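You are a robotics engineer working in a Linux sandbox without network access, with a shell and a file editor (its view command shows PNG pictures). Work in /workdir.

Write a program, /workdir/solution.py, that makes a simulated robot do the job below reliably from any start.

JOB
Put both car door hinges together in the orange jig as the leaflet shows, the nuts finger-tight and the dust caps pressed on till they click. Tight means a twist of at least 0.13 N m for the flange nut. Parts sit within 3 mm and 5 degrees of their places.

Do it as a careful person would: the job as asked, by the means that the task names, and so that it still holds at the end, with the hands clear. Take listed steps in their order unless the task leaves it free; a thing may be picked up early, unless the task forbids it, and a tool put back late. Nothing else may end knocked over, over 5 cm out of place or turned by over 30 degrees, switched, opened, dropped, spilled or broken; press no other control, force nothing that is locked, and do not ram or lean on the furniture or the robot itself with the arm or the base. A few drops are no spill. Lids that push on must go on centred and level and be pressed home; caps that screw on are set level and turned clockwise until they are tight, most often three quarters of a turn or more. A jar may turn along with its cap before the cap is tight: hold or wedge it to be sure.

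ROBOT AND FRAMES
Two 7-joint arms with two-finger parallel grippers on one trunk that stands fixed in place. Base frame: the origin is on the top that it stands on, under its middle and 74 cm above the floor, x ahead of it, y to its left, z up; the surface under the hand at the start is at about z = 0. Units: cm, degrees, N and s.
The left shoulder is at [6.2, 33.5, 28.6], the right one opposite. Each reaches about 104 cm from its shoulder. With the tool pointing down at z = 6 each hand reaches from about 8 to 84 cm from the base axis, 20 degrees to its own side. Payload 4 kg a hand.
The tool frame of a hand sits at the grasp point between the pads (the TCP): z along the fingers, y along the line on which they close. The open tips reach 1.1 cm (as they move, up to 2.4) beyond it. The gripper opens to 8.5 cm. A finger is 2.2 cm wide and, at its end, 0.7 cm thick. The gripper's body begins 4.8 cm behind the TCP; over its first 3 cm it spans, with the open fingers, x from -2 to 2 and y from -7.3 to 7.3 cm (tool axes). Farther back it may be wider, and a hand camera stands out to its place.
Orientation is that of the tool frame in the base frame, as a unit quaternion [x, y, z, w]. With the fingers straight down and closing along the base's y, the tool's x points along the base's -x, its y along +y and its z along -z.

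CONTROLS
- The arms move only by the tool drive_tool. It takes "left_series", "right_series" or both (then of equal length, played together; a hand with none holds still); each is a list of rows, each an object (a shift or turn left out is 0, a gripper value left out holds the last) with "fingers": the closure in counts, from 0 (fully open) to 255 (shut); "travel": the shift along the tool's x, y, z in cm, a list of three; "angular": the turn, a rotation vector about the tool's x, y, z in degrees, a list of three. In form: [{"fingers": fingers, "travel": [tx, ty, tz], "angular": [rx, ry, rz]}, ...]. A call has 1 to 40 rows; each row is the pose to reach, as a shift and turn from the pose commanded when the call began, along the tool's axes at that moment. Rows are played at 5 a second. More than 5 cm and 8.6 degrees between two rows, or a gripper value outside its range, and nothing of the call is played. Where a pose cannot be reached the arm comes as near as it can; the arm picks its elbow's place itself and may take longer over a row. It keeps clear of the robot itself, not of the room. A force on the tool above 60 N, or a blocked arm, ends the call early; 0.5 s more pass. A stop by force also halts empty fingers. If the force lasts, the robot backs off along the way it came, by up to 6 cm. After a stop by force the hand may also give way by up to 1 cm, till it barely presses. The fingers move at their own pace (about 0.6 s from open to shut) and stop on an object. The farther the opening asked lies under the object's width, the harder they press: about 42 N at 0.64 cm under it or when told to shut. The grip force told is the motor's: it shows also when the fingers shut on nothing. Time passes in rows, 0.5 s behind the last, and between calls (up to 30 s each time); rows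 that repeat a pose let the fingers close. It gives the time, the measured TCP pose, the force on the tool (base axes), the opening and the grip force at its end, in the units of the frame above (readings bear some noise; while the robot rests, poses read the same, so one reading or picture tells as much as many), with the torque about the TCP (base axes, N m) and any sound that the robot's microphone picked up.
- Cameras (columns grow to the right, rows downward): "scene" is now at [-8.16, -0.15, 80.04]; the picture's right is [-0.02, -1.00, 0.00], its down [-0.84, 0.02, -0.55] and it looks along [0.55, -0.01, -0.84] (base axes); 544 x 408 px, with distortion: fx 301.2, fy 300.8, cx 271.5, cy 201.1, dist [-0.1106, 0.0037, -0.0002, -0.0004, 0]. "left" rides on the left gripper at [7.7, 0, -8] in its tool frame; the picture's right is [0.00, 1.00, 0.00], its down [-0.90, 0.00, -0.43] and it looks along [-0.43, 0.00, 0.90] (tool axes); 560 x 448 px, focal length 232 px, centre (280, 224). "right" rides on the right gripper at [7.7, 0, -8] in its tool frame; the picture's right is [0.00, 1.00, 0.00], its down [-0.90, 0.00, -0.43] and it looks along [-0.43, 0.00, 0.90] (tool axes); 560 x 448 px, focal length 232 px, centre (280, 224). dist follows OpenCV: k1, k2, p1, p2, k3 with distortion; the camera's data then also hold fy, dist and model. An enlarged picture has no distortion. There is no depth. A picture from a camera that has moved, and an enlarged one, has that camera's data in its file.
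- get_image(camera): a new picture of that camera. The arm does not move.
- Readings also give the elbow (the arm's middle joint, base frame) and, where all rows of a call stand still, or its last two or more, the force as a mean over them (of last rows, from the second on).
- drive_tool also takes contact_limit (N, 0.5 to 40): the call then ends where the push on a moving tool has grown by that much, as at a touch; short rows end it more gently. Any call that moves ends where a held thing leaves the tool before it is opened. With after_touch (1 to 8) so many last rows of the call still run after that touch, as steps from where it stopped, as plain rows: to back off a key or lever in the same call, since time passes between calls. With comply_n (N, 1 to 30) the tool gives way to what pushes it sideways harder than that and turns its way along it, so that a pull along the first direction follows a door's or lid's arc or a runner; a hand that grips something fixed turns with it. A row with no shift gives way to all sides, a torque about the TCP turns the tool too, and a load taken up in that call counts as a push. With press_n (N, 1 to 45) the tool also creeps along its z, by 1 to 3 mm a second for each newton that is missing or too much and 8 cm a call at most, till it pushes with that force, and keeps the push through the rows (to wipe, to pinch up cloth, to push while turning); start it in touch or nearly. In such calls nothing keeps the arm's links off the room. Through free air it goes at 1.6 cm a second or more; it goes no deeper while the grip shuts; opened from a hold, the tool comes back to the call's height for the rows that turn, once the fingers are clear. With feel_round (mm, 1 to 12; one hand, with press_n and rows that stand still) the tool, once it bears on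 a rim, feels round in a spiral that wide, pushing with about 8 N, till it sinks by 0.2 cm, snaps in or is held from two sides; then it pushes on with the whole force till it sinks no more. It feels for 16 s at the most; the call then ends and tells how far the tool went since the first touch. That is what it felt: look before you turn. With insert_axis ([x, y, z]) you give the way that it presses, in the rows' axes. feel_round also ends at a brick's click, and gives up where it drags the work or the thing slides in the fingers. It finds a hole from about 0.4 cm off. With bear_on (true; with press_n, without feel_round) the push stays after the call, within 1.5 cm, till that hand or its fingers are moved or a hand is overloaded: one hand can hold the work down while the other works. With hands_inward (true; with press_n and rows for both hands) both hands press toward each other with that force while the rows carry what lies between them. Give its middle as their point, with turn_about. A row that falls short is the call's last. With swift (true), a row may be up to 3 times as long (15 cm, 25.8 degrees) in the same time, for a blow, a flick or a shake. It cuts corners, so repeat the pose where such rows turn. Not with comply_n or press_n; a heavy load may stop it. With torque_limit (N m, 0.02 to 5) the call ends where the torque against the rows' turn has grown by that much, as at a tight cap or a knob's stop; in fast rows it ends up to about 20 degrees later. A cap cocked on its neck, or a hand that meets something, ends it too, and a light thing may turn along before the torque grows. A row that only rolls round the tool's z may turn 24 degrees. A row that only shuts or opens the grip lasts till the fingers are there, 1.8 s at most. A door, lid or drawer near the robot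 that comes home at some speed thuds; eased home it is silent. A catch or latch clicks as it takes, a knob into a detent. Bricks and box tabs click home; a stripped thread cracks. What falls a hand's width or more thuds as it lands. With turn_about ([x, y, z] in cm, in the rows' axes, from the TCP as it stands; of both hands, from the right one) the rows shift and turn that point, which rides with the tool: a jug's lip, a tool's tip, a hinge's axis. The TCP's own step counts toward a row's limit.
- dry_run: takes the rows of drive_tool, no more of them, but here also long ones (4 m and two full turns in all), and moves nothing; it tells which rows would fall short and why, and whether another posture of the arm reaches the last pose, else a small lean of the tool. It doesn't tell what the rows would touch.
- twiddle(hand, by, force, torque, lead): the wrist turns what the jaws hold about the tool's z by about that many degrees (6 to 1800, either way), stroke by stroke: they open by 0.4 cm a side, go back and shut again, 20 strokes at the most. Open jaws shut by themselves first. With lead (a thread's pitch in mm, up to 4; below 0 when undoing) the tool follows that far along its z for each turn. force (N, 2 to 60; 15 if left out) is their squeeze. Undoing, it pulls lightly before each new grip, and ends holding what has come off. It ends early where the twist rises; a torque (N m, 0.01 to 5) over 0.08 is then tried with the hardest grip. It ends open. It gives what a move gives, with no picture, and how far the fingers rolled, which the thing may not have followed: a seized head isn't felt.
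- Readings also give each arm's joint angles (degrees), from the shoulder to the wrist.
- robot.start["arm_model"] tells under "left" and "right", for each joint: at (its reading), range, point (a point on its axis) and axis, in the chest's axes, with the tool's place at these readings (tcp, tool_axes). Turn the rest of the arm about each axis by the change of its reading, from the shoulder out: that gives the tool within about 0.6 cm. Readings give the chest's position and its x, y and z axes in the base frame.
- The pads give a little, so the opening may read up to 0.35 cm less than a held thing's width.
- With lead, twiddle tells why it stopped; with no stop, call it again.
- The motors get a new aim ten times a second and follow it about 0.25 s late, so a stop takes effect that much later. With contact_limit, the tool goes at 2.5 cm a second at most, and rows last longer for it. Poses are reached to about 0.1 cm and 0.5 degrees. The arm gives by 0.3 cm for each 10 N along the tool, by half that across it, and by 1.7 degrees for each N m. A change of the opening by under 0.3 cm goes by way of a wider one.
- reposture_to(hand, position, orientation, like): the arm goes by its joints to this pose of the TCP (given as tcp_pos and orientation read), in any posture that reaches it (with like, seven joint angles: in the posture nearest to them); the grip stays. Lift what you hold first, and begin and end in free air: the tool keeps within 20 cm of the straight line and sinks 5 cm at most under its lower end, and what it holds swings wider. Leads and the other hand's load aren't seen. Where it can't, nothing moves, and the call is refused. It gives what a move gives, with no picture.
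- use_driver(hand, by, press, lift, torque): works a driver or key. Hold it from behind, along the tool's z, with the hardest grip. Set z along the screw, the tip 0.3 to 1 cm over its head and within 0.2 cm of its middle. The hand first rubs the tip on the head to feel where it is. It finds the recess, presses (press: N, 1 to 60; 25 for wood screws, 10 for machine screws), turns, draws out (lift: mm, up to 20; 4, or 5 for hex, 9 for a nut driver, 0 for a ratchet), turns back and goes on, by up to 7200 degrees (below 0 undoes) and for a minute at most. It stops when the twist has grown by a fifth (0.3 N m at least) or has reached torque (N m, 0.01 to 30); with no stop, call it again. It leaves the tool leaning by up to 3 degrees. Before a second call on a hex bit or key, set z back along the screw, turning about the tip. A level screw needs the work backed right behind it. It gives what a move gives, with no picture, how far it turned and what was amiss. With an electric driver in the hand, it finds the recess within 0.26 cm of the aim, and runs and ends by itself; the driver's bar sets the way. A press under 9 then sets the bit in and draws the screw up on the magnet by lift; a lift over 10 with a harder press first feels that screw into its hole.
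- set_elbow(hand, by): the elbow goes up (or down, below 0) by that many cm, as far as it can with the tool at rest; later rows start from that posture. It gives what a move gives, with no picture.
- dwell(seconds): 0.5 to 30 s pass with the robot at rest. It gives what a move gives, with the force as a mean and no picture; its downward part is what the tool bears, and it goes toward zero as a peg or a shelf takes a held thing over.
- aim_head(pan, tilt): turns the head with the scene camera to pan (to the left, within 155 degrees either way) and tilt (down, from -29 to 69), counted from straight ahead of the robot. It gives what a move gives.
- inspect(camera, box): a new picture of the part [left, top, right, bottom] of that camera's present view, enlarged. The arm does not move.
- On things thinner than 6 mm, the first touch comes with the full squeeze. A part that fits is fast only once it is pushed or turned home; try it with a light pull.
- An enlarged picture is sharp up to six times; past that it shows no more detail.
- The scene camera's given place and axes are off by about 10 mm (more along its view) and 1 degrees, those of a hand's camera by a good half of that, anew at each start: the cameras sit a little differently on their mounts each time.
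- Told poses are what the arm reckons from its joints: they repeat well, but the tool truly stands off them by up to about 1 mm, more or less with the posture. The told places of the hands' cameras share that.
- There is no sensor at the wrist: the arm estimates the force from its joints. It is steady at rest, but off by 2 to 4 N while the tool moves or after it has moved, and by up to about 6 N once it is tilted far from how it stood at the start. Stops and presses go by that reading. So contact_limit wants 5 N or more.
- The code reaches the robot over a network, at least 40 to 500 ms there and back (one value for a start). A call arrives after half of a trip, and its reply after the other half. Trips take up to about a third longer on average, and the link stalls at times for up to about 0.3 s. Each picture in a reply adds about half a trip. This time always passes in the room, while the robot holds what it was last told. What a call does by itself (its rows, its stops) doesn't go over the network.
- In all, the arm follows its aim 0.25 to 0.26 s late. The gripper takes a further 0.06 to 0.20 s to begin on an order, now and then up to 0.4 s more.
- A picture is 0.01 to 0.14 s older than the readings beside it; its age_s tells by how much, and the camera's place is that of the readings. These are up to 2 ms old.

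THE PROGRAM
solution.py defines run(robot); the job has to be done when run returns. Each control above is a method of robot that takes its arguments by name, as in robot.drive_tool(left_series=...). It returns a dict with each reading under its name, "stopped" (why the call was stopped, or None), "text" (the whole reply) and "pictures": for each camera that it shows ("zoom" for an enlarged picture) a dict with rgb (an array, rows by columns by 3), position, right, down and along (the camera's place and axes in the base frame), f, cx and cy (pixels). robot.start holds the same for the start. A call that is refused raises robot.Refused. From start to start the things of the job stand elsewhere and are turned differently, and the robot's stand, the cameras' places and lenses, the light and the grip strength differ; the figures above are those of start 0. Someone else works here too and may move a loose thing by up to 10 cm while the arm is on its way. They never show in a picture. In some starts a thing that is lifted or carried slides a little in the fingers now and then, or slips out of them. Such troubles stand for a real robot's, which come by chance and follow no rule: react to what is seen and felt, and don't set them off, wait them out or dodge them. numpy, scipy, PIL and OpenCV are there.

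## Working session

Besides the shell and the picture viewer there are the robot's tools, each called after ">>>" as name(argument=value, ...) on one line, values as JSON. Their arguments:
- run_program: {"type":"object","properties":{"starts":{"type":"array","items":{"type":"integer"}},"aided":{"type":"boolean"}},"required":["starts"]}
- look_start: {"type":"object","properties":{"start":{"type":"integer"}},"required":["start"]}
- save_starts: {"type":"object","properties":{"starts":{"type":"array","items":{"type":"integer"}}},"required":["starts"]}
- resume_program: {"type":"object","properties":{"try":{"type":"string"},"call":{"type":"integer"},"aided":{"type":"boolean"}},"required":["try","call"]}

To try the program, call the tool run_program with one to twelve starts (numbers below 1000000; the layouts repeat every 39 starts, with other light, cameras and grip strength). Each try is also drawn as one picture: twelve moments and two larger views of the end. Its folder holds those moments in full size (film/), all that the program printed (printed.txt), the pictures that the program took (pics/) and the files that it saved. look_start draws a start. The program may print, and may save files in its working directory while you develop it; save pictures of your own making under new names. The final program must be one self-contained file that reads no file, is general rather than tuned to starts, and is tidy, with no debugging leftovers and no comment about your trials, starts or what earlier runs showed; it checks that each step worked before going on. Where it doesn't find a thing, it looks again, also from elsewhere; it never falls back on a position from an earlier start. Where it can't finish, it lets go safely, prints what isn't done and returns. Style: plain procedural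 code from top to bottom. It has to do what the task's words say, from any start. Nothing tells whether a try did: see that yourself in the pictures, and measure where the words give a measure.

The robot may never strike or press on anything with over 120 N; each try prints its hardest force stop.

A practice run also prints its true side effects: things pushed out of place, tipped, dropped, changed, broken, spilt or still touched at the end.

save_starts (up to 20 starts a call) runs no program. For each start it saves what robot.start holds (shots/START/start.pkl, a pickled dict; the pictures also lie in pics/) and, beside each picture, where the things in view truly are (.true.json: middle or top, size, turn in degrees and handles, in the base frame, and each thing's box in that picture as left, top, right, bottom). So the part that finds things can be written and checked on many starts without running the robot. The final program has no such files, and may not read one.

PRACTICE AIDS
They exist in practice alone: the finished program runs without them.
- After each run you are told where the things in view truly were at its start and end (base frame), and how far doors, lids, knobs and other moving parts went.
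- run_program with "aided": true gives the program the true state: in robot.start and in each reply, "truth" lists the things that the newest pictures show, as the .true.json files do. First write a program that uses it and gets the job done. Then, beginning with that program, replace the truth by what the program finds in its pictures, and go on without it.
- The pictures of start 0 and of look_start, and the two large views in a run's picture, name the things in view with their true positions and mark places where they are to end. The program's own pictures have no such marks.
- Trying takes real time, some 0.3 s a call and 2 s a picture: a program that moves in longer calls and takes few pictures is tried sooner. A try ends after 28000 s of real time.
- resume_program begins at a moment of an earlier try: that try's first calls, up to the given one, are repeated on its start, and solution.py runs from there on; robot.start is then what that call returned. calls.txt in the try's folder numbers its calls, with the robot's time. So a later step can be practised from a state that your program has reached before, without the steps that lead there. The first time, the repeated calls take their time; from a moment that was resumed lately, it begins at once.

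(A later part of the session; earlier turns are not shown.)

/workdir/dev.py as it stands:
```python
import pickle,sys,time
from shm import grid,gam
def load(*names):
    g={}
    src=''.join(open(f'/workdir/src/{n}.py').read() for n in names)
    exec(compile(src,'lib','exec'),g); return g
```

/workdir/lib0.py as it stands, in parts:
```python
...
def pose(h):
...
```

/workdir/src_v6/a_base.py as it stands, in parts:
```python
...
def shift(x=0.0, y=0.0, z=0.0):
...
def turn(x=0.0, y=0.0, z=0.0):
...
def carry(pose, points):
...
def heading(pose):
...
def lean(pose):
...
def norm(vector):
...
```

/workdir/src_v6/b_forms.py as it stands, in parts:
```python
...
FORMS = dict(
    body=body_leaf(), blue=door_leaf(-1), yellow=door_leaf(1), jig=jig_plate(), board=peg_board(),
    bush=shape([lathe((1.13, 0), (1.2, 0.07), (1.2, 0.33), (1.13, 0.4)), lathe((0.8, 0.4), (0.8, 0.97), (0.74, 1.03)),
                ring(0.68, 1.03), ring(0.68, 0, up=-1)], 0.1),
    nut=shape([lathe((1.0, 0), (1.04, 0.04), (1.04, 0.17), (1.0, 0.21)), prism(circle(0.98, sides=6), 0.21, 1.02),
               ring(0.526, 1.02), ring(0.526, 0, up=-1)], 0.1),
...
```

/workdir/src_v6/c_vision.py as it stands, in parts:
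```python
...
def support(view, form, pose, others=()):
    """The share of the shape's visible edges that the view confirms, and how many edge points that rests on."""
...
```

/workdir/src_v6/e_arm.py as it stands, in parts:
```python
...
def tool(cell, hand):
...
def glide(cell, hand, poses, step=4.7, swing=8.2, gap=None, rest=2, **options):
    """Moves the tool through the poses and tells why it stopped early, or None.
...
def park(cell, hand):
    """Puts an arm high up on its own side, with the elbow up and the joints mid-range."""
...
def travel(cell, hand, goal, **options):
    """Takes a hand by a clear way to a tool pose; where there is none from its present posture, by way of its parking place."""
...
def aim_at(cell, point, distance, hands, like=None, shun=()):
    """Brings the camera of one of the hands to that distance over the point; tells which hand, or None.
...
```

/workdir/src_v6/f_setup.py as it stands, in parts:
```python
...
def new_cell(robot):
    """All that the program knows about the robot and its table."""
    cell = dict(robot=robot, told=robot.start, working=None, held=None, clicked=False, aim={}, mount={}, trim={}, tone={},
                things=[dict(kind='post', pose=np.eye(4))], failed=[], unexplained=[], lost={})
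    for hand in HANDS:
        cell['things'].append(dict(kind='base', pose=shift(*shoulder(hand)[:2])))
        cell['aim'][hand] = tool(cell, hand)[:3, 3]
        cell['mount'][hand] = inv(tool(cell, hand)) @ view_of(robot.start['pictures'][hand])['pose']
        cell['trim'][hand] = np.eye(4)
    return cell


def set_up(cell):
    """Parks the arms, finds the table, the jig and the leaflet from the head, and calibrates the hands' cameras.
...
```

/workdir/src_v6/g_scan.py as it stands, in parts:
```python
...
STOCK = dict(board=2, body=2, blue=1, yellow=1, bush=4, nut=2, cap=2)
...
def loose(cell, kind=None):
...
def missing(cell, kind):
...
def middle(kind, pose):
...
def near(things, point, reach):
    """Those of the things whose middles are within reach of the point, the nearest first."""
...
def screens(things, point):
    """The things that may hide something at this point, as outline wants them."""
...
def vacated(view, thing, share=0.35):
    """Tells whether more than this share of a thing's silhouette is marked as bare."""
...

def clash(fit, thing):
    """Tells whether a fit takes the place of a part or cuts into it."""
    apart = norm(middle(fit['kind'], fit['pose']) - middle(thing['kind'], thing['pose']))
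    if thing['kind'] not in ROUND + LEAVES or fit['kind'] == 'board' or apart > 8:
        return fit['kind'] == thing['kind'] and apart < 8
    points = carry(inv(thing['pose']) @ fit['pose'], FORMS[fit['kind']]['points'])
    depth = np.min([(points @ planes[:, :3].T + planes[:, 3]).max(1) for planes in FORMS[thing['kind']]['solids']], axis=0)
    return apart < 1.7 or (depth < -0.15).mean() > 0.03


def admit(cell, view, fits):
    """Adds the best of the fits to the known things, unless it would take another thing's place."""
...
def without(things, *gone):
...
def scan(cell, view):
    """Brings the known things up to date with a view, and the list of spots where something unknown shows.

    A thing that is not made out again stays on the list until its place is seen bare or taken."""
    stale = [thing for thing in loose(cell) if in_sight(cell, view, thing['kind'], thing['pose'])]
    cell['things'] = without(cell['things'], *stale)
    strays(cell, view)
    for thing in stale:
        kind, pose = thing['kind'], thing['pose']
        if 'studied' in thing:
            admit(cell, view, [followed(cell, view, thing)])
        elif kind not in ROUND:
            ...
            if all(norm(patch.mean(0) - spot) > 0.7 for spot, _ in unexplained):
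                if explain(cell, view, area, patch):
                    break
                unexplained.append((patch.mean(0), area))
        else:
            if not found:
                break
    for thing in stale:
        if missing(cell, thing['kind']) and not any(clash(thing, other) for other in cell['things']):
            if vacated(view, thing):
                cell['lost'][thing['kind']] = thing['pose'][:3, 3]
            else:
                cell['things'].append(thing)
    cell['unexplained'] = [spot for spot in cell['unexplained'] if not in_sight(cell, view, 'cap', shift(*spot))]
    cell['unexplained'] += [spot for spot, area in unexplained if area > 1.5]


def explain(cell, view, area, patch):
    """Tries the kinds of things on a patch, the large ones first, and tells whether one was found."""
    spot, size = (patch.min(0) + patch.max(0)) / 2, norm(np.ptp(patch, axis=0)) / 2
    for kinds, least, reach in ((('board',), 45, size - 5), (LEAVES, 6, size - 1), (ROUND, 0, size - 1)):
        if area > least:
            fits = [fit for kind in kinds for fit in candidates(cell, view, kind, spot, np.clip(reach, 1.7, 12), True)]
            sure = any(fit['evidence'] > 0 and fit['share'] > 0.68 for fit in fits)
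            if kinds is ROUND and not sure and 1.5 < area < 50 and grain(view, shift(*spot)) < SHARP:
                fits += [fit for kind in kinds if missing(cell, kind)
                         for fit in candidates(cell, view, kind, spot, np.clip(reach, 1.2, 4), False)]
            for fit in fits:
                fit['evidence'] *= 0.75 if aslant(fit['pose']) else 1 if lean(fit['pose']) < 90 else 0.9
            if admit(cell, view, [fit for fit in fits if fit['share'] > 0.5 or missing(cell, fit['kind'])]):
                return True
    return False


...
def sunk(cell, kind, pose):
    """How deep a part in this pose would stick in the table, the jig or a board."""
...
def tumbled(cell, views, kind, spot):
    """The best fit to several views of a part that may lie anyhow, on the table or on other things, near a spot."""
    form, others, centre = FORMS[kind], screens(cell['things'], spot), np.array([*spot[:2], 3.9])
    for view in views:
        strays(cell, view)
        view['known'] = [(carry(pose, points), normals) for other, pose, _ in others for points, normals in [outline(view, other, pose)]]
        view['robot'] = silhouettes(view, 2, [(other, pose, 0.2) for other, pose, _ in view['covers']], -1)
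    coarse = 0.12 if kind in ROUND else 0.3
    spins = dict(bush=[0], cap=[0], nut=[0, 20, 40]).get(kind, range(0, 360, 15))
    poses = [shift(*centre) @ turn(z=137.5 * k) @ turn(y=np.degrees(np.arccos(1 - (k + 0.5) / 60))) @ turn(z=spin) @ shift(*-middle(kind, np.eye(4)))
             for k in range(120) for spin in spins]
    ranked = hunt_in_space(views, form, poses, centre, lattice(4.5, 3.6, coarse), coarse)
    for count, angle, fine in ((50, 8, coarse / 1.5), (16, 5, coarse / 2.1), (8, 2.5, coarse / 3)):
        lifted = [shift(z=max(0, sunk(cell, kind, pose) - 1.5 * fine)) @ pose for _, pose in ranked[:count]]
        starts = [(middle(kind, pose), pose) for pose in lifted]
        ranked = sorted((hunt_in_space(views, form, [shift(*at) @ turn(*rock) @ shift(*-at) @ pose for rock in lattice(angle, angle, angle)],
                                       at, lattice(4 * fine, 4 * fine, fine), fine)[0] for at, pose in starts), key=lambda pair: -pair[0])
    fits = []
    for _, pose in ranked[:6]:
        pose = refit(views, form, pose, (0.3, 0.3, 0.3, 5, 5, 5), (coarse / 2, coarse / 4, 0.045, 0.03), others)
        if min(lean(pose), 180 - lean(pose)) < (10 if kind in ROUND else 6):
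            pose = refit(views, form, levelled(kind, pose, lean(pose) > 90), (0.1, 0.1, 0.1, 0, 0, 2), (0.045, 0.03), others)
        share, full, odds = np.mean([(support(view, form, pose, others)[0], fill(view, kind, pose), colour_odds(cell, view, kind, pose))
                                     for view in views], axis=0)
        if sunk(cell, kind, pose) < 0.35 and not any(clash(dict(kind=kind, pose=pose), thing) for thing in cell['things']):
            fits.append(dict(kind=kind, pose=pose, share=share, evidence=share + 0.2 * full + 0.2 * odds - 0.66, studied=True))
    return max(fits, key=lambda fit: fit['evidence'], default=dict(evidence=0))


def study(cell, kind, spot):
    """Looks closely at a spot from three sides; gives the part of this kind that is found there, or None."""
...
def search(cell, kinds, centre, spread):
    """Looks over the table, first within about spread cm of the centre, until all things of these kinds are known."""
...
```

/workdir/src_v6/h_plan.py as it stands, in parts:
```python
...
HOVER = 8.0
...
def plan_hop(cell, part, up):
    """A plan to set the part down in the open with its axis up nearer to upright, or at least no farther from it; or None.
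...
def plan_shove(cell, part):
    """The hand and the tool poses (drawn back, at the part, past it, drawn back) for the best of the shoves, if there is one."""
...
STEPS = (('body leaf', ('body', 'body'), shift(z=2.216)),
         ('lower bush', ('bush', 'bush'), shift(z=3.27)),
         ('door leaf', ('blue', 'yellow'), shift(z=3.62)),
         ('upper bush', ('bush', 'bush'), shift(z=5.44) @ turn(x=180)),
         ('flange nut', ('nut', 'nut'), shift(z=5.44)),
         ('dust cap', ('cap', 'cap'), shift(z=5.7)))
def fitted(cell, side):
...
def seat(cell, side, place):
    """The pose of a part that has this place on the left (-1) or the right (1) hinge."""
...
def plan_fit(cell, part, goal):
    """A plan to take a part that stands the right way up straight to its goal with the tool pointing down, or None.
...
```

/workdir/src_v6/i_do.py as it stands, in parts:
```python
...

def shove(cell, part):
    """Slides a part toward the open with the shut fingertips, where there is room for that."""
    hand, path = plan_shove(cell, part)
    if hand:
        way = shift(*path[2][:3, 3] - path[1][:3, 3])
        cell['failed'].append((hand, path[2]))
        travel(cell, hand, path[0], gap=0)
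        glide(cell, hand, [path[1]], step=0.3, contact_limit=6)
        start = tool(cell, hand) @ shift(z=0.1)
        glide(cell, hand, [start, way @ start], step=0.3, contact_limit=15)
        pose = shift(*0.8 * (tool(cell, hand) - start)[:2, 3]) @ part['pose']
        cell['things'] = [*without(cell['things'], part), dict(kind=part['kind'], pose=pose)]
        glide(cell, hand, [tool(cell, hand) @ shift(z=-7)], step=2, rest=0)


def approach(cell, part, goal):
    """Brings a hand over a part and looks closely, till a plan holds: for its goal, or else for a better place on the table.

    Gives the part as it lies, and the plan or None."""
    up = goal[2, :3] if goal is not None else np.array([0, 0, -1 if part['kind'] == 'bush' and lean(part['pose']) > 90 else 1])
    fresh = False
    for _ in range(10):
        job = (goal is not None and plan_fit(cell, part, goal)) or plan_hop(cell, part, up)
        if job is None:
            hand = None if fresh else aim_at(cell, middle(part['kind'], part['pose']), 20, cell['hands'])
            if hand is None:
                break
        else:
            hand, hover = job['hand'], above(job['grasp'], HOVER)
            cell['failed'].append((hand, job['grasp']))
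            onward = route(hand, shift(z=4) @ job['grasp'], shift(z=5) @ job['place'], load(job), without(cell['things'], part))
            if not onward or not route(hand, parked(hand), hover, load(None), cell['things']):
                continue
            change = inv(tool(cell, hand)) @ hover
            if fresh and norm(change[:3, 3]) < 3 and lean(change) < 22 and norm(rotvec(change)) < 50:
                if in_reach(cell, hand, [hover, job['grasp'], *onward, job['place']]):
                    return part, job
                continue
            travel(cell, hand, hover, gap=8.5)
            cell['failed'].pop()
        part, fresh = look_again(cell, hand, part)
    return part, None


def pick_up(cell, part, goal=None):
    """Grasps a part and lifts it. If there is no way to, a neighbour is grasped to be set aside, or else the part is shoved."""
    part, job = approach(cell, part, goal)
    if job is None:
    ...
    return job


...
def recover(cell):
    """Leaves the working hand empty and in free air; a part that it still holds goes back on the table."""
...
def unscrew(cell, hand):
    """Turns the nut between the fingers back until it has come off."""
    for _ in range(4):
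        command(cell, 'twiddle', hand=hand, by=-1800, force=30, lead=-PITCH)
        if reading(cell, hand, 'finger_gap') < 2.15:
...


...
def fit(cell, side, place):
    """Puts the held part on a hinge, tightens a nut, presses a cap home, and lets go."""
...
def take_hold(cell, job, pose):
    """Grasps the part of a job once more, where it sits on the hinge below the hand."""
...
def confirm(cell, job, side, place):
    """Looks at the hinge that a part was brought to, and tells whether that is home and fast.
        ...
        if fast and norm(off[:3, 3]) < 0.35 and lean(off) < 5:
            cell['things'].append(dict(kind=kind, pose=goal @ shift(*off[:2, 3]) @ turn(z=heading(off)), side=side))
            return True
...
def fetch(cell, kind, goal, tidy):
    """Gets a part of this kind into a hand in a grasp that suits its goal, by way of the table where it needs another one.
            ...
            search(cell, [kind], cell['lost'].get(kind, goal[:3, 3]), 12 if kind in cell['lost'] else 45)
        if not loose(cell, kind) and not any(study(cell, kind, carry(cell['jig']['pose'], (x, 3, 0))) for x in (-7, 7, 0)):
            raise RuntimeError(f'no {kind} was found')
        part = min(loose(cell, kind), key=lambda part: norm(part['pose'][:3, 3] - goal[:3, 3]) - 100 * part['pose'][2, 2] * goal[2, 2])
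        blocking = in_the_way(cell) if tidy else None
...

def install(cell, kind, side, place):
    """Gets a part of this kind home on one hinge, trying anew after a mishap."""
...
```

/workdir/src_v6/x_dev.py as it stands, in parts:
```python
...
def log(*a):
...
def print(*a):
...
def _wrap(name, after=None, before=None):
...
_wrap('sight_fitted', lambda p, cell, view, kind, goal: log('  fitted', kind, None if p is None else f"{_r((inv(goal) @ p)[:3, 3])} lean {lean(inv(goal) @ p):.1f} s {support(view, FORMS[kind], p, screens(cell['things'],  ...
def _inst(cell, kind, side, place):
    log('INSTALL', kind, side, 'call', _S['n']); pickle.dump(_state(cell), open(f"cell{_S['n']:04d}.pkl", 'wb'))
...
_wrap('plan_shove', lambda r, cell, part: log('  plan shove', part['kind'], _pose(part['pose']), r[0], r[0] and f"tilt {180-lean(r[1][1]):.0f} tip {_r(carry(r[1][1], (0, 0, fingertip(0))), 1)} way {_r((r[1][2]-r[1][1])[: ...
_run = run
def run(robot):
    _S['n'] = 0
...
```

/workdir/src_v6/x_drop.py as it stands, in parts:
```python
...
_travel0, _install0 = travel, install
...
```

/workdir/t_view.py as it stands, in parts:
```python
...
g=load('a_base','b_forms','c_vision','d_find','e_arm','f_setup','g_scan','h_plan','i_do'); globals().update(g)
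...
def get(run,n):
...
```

```bash
cd /workdir; export OMP_NUM_THREADS=1 OPENBLAS_NUM_THREADS=1; cat t_st.py | head -30; cat > t_st3.py <<'E'
from t_view import *
import sys
for a in sys.argv[1:]:
    run,n,kind,x,y=a.split(':'); n=int(n)
    cs=[get(run,k) for k in range(n-2,n+1)]; cell=cs[-1][0]; views=[c[1] for c in cs]
    s0,c0=g['sunk'],g['clash']; log=[]
    def sunk2(cell,kind,pose):
        r=s0(cell,kind,pose); log.append((middle(kind,pose).round(2).tolist(),round(lean(pose)),round(r,2),[t['kind'] for t in cell['things'] if c0(dict(kind=kind,pose=pose),t)],
           round(np.mean([support(v,FORMS[kind],pose,screens(cell['things'],pose[:3,3]))[0] for v in views]),2))); return r
    g['sunk']=sunk2
    r=tumbled(cell,views,kind,np.array([float(x),float(y),0])); g['sunk']=s0
    print(a, r.get('share'), r['evidence']); [print('   ',l) for l in log[-6:]]
E
python3 t_st3.py 030_start339:183:nut:28.4:7.1 030_start339:258:nut:30:8.1 030_start339:311:nut:30:8.1
```

```text
from t_view import *
import re,ast
def cases():
    out=[]
    for f in sorted(glob.glob('runs/02[6789]*/log.txt')):
        run=f.split('/')[1]; vs=[]
        for l in open(f):
            m=re.search(r'VIEW (\d+) call \d+ (\w+)',l)
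            if m: vs=vs+[int(m[1])] if m[2]=='study' else []
            m=re.search(r'studied (\w+) (\[[^]]*\]).* truth (.*)',l)
            if m: out.append((run,vs,m[1],ast.literal_eval(m[2]),[t for t in ast.literal_eval(m[3])])); vs=[]
    return out
def setup(c):
    run,vs,kind,spot,tr=c; views=[]
    for n in vs: cell,view,d=get(run,n); views.append(view)
    tr=[t for t in tr if not any('side' in th and norm(middle(th['kind'],th['pose'])-t[0])<.6 for th in cell['things'])]
    return cell,views,kind,np.array(spot),tr
def boost(view,gain):
    m=view['smooth'].mean(-1,keepdims=True); return {k:v for k,v in view.items() if not isinstance(k,tuple)}|dict(smooth=m+gain*(view['smooth']-m))
if __name__=='__main__':
    gain=float(sys.argv[1]); res=[]
    for c in cases():
        cell,views,kind,spot,tr=setup(c); t0=time.time()
        r=tumbled(cell,[boost(v,gain) for v in views],kind,spot)
        res.append((c,r))
        if 'pose' in r:
            err=min([norm(middle(kind,r['pose'])-t[0]) for t in tr],default=99)
            print(c[0],c[1][0],kind,f"err {err:.1f} l{lean(r['pose']):.0f} s {r['share']:.2f} e {r['evidence']:.2f} {time.time()-t0:.0f}s",flush=True)
        pickle.dump(res,open(f'/tmp/st{gain}.pkl','wb'))
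030_start339:183:nut:28.4:7.1 None 0
    ([29.98, 8.1, 4.05], 180, np.float64(-0.0), ['blue'], np.float64(0.69))
    ([29.98, 8.1, 4.05], 180, np.float64(-0.0), ['blue'], np.float64(0.69))
    ([29.98, 8.1, 4.05], 180, np.float64(-0.0), ['blue'], np.float64(0.69))
    ([29.98, 8.1, 4.05], 180, np.float64(-0.0), ['blue'], np.float64(0.69))
    ([29.98, 8.1, 4.05], 180, np.float64(-0.0), ['blue'], np.float64(0.69))
    ([29.98, 8.1, 4.04], 180, np.float64(-0.0), ['blue'], np.float64(0.68))
030_start339:258:nut:30:8.1 None 0
    ([30.0, 8.09, 4.02], 180, np.float64(0.01), ['blue'], np.float64(0.71))
    ([30.0, 8.09, 4.03], 180, np.float64(0.0), ['blue'], np.float64(0.71))
    ([30.0, 8.09, 4.03], 180, np.float64(0.0), ['blue'], np.float64(0.71))
    ([30.0, 8.09, 4.02], 180, np.float64(0.01), ['blue'], np.float64(0.71))
    ([30.0, 8.09, 4.03], 180, np.float64(0.0), ['blue'], np.float64(0.69))
    ([30.0, 8.09, 4.03], 180, np.float64(0.0), ['blue'], np.float64(0.71))
030_start339:311:nut:30:8.1 None 0
    ([30.0, 8.1, 4.09], 180, np.float64(-0.0), ['blue'], np.float64(0.7))
    ([30.0, 8.1, 4.09], 180, np.float64(-0.0), ['blue'], np.float64(0.7))
    ([30.0, 8.1, 4.09], 180, np.float64(-0.0), ['blue'], np.float64(0.71))
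    ([30.0, 8.1, 4.09], 180, np.float64(-0.0), ['blue'], np.float64(0.68))
    ([30.0, 8.1, 4.1], 180, np.float64(-0.0), ['blue'], np.float64(0.67))
    ([30.0, 8.1, 4.09], 180, np.float64(-0.0), ['blue'], np.float64(0.71))
```

```bash
cd /workdir; python3 - <<'E'
def sub(p, old, new, count=1):
    s=open(p).read(); assert s.count(old)>=1, (p, old); open(p,'w').write(s.replace(old,new) if count==0 else s.replace(old,new,count))
g='src/g_scan.py'
sub(g,'''def clash(fit, thing):
    """Tells whether a fit takes the place of a part or cuts into it."""''','''def clash(fit, thing, slack=0.15):
    """Tells whether a fit takes the place of a part or cuts into it by more than the slack."""''')
sub(g,"(depth < -0.15).mean() > 0.03","(depth < -slack).mean() > 0.03")
sub(g,"clash(dict(kind=kind, pose=pose), thing) for thing","clash(dict(kind=kind, pose=pose), thing, 0.35) for thing")
sub(g,'''    A thing that is not made out again stays on the list until its place is seen bare or taken."""''',
'''    A thing that is not made out again stays on the list until its place is seen bare, or taken by a good fit."""''')
sub(g,'''        if missing(cell, thing['kind']) and not any(clash(thing, other) for other in cell['things']):
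            if vacated(view, thing):
                cell['lost'][thing['kind']] = thing['pose'][:3, 3]
            else:
                cell['things'].append(thing)
''','''        rivals = [other for other in cell['things'] if clash(thing, other, 0.35)]
        if missing(cell, thing['kind']) and all(other['kind'] != thing['kind'] and other.get('share', 1) < 0.5 < thing.get('share', 0) for other in rivals):
            if vacated(view, thing):
                cell['lost'][thing['kind']] = thing['pose'][:3, 3]
            else:
                cell['things'] = [*without(cell['things'], *rivals), thing]
''')
sub(g,'''            if admit(cell, view, [fit for fit in fits if fit['share'] > 0.5 or missing(cell, fit['kind'])]):
''','''            fits = [fit for fit in fits if fit['share'] > 0.5 or (missing(cell, fit['kind']) and sunk(cell, fit['kind'], fit['pose']) < 0.25)]
            if admit(cell, view, fits):
''')
i='src/i_do.py'
s=open(i).read()
a=s.index('def shove('); b=s.index('def approach(')
s=s[:a]+'''def shove(cell, part, hand, path):
    """Slides a part toward the open with the shut fingertips."""
    way = shift(*path[2][:3, 3] - path[1][:3, 3])
    cell['failed'].append((hand, path[2]))
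    travel(cell, hand, path[0], gap=0)
    glide(cell, hand, [path[1]], step=0.3, contact_limit=6)
    start = tool(cell, hand) @ shift(z=0.1)
    glide(cell, hand, [start, way @ start], step=0.3, contact_limit=15)
    pose = shift(*0.8 * (tool(cell, hand) - start)[:2, 3]) @ part['pose']
    cell['things'] = [*without(cell['things'], part), dict(kind=part['kind'], pose=pose)]
    glide(cell, hand, [tool(cell, hand) @ shift(z=-7)], step=2, rest=0)


def take_apart(cell, side):
    """Takes the nut and the door leaf off a hinge again and sets them on the table; the upper bush stays in the leaf."""
    for thing in fitted(cell, side)[:1:-1]:
        job = thing['job']
        travel(cell, job['hand'], shift(z=HOVER) @ job['place'], gap=8.5)
        cell['things'] = without(cell['things'], thing)
        if thing['kind'] != 'bush':
            take_hold(cell, job, thing['pose'])
            if thing['kind'] == 'nut':
                unscrew(cell, job['hand'])
            recover(cell)


def dislodge(cell, part):
    """Gets at a part that the fingers cannot grasp: shoves it or, if that does not help, opens the hinge that it has fallen into."""
    centre, (hand, path) = middle(part['kind'], part['pose']), plan_shove(cell, part)
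    sides = [side for side in (-1, 1) if near(fitted(cell, side)[2:3], centre, 6) and len(fitted(cell, side)) < len(STEPS)]
    if hand and not (sides and sum(norm(pose[:3, 3] - centre) < 8 for _, pose in cell['failed']) > 3):
        shove(cell, part, hand, path)
    elif sides:
        take_apart(cell, sides[0])


'''+s[b:]
s=s.replace('''    fresh = False
    for _ in range(10):
        job = (goal is not None and plan_fit(cell, part, goal)) or plan_hop(cell, part, up)
        if job is None:
            hand = None if fresh else aim_at(cell, middle(part['kind'], part['pose']), 20, cell['hands'])
''','''    fresh = False
    for attempt in range(10):
        job = (goal is not None and plan_fit(cell, part, goal)) or plan_hop(cell, part, up)
        if job is None:
            seen = fresh or (attempt > 0 and 'studied' in part)
            hand = None if seen else aim_at(cell, middle(part['kind'], part['pose']), 20, cell['hands'])
''')
s=s.replace("or else the part is shoved.","or else the part is dislodged.")
s=s.replace("        shove(cell, part)\n","        dislodge(cell, part)\n")
s=s.replace('''    """Turns the nut between the fingers back until it has come off."""
''','''    """Turns the nut between the fingers back until it has come off."""
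    cell['held']['tight'] = False
''')
s=s.replace("@ turn(z=heading(off)), side=side))","@ turn(z=heading(off)), side=side, job=job))")
s=s.replace('''        if not loose(cell, kind) and not any(study(cell, kind, carry(cell['jig']['pose'], (x, 3, 0))) for x in (-7, 7, 0)):
            raise RuntimeError(f'no {kind} was found')
''','''        for spot in sorted(carry(cell['jig']['pose'], [(x, 3, 0) for x in (0, -7, 7)]), key=lambda spot: norm(spot - cell['lost'].get(kind, 0))):
            if missing(cell, kind):
                study(cell, kind, spot)
        if not loose(cell, kind):
            raise RuntimeError(f'no {kind} was found')
''')
a=s.index('def install(')
s=s[:a]+'''def to_do(cell):
    """The steps of the leaflet that are still open, each as its name, the hinge, the kind of part and the part's place."""
    return [(f"{'left' if side < 0 else 'right'} {name}", side, kind, place) for k, (name, kinds, place) in enumerate(STEPS)
            for side, kind in zip((-1, 1), kinds) if len(fitted(cell, side)) <= k]


def assemble(cell):
    """Works through the steps. Each goes on, also after a mishap, until its part is seen to be home."""
    jobs, attempts = {}, []
    while to_do(cell):
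        name, side, kind, place = to_do(cell)[0]
        if attempts.count(name) == 20:
            raise RuntimeError(f'the {name} could not be fitted')
        try:
            if not (name in jobs and 'on table' not in jobs[name] and confirm(cell, jobs[name], side, place)):
                jobs.pop(name, None)
                jobs[name] = fetch(cell, kind, seat(cell, side, place), attempts.count(name) % 4 < 3)
                fit(cell, side, place)
        except (RuntimeError, cell['robot'].Refused) as mishap:
            print(f'Trying anew: {mishap}.')
            recover(cell)
        attempts.append(name)


def run(robot):
    cell = new_cell(robot)
    try:
        for view in set_up(cell):
            scan(cell, view)
        search(cell, STOCK, cell['jig']['pose'][:3, 3], 45)
        assemble(cell)
        print('Both hinges are together.')
    except (RuntimeError, robot.Refused) as mishap:
        print(f'Stopped: {mishap}. Not done:', ', '.join(name for name, *_ in to_do(cell)))
        recover(cell)
    if cell['working']:
        park(cell, cell['working'])
'''
open(i,'w').write(s)
E
grep -n "install" src/*.py | cut -c1-140
```

```text
src/x_dev.py:49:_wrap('install', None, _inst)
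src/x_drop.py:5:_travel0, _install0 = travel, install
src/x_drop.py:6:def install(cell, kind, side, place):
src/x_drop.py:10:    return _install0(cell, kind, side, place)
```

```bash
cd /workdir; python3 - <<'E'
i='src/i_do.py'
s=open(i).read()
a=s.index('def assemble(')
s=s[:a]+'''def install(cell, name, side, kind, place):
    """Gets a part home on its hinge, trying anew after a mishap; leaves off if an earlier step has to be done again."""
    jobs = cell['jobs']
    for attempt in range(20):
        try:
            if name in jobs and 'on table' not in jobs[name] and confirm(cell, jobs[name], side, place):
                return
            jobs.pop(name, None)
            jobs[name] = fetch(cell, kind, seat(cell, side, place), attempt % 8 < 6)
            fit(cell, side, place)
        except (RuntimeError, cell['robot'].Refused) as mishap:
            print(f'Trying anew: {mishap}.')
            recover(cell)
        if to_do(cell)[0][0] != name:
            return
    raise RuntimeError(f'the {name} could not be fitted')


def run(robot):
    cell = new_cell(robot)
    try:
        for view in set_up(cell):
            scan(cell, view)
        search(cell, STOCK, cell['jig']['pose'][:3, 3], 45)
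        for _ in range(28):
            if to_do(cell):
                install(cell, *to_do(cell)[0])
    except (RuntimeError, robot.Refused) as mishap:
        print(f'Stopped: {mishap}.')
        recover(cell)
    if cell['working']:
        park(cell, cell['working'])
    print('Not done: ' + ', '.join(name for name, *_ in to_do(cell)) if to_do(cell) else 'Both hinges are together.')
'''
open(i,'w').write(s)
p='src/f_setup.py'; s=open(p).read()
s=s.replace("failed=[], unexplained=[], lost={})","failed=[], unexplained=[], lost={}, jobs={})"); open(p,'w').write(s)
p='src/x_dev.py'; s=open(p).read()
s=s.replace("def _inst(cell, kind, side, place):","def _inst(cell, name, side, kind, place):"); 
s=s.replace("_run = run\n","_wrap('take_apart', None, lambda cell, side: log('TAKE APART', side, 'call', _S['n']))\n_run = run\n")
open(p,'w').write(s)
p='src/x_drop.py'; s=open(p).read()
s=s.replace("def install(cell, kind, side, place):","def install(cell, name, side, kind, place):").replace("_install0(cell, kind, side, place)","_install0(cell, name, side, kind, place)"); open(p,'w').write(s)
E
grep -n "INSTALL\|VIEW.*insert\|VIEW.*confirm" runs/030_start339/log.txt | cut -c1-90 | head -50; grep -n "twidd" runs/030_start339/log.txt | cut -c1-200
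```

```text
34: 146  91.1 INSTALL body -1 call 38
48: 183 116.1 VIEW 11 call 50 insert right 14
57: 197 126.5 VIEW 12 call 58 confirm right 14
59: 197 126.5 INSTALL body 1 call 58
291: 945 626.2 VIEW 66 call 238 insert right 14
300: 960 638.2 VIEW 67 call 246 confirm right 14
302: 960 638.2 INSTALL bush -1 call 246
335:1031 697.0 VIEW 72 call 275 insert left 9
345:1050 708.6 VIEW 73 call 283 confirm left 14
348:1050 708.6 INSTALL bush 1 call 283
366:1085 733.5 VIEW 76 call 299 confirm left 14
414:1225 832.1 VIEW 87 call 341 insert left 9
424:1239 843.6 VIEW 88 call 349 confirm left 14
427:1240 843.6 INSTALL blue -1 call 349
473:1382 945.6 VIEW 98 call 390 insert left 14
483:1398 956.9 VIEW 99 call 398 confirm left 14
486:1398 956.9 INSTALL yellow 1 call 398
503:1429 987.5 VIEW 102 call 414 insert right 14
513:1448 999.0 VIEW 103 call 422 confirm right 14
516:1448 999.0 INSTALL bush -1 call 422
547:1524 1051.2 VIEW 108 call 448 insert right 9
557:1548 1062.9 VIEW 109 call 456 confirm right 14
560:1548 1062.9 INSTALL bush 1 call 456
575:1580 1090.1 VIEW 112 call 470 insert left 9
585:1596 1101.4 VIEW 113 call 478 confirm left 14
588:1596 1101.4 INSTALL nut -1 call 478
606:1628 1125.8 VIEW 116 call 494 confirm left 14
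759:2045 1451.0 VIEW 157 call 646 insert left 9
772:2406 1644.9 VIEW 158 call 657 confirm left 14
783:2443 1671.4 VIEW 159 call 666 confirm left 14
786:2443 1671.4 INSTALL nut 1 call 666
766:2175 1516.6 twidd l 0 {'by': 1800, 'force': 15, 'torque': 0.2, 'lead': 1.5} [28.88, 5.07, 8.92] F [-0.0, -0.0, 2.0] g 2.59 J [8, 48, -68, 119, 57, 56, 162]  fingers rolled: 870.0 | strokes: 6
767:2305 1587.1 twidd l 0 {'by': 1800, 'force': 15, 'torque': 0.2, 'lead': 1.5} [28.85, 5.11, 8.66] F [-1.0, -0.0, 2.0] g 2.59 J [6, 50, -70, 119, 58, 56, 162]  fingers rolled: 900.0 | strokes: 6
768:2398 1639.6 twidd l 0 {'by': 1800, 'force': 15, 'torque': 0.2, 'lead': 1.5} [28.86, 5.13, 8.93] F [1.0, -0.0, 1.0] g 0.0 J [32, 29, -25, 120, 21, 35, 20] STOP the grip shut on nothing fingers roll
779:2436 1666.4 twidd l 0 {'by': 1800, 'force': 15, 'torque': 0.2, 'lead': 1.5} [28.83, 4.93, 8.43] F [-1.0, 1.0, 2.0] g 2.9 J [31, 31, -27, 119, 24, 35, 30] STOP the twist at the wrist rose to the to
```

```bash
cd /workdir; ls; ls src; wc -l src/*; cat mk.sh; cat mkexp.py
```

```text
__pycache__
build.py
calib0.py
chk.sh
col.py
dev.py
fitdims.py
fitdims2.py
fitdims3.py
fitdims4.py
jigs.pkl
kin.py
lg.sh
lib0.py
lib1.py
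mk.sh
mkexp.py
mont.py
pics
runs
shm.py
shots
solution.py
src
src_v1
src_v2
src_v3
src_v4
src_v5
src_v6
st.py
start0
t.py
t0.py
t_256.py
t_c.py
t_cov.py
t_fit.py
t_flip.py
t_h.py
t_jig.py
t_mc.py
t_near.py
t_one.py
t_plan.py
t_r.py
t_real.py
t_scan.py
t_seq.py
t_sh.py
t_shade.py
t_st.py
t_st2.py
t_st3.py
t_tum.py
t_view.py
tri.py
wall.py
a_base.py
b_forms.py
c_vision.py
d_find.py
e_arm.py
f_setup.py
g_scan.py
h_plan.py
i_do.py
x_collect.py
x_dev.py
x_drop.py
x_exp.py
x_n.py
x_track.py
   135 src/a_base.py
    77 src/b_forms.py
   211 src/c_vision.py
    51 src/d_find.py
   361 src/e_arm.py
    86 src/f_setup.py
   371 src/g_scan.py
   266 src/h_plan.py
   457 src/i_do.py
    38 src/x_collect.py
    80 src/x_dev.py
    31 src/x_drop.py
    31 src/x_exp.py
     2 src/x_n.py
    29 src/x_track.py
  2226 total
#!/bin/bash
cd /workdir && python3 build.py a_base b_forms c_vision d_find e_arm f_setup g_scan h_plan i_do "$@" && python3 -c "import ast;ast.parse(open('/workdir/solution.py').read())" && wc -l solution.py
# mkexp.py state.pkl body.py : dev build whose run() starts from a saved cell and then runs body (has cell, robot)
import sys,pickle,base64,zlib,subprocess
st=pickle.load(open(sys.argv[1],'rb'))
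for t in st['things']:
    t.pop('built',None); t.pop('columns',None)
st.pop('told')
blob=base64.b85encode(zlib.compress(pickle.dumps(st))).decode()
body=''.join('    '+l for l in open(sys.argv[2]))
open('/workdir/src/x_exp.py','w').write(f'''

import pickle, base64, zlib
def run(robot):
    cell = dict(clicked=False) | pickle.loads(zlib.decompress(base64.b85decode({blob!r}))) | dict(robot=robot, told=robot.start)
    cell['aim'] = {{hand: tool(cell, hand)[:3, 3] for hand in HANDS}}
{body}
''')
subprocess.run(['/workdir/mk.sh','x_exp','x_dev'])
```

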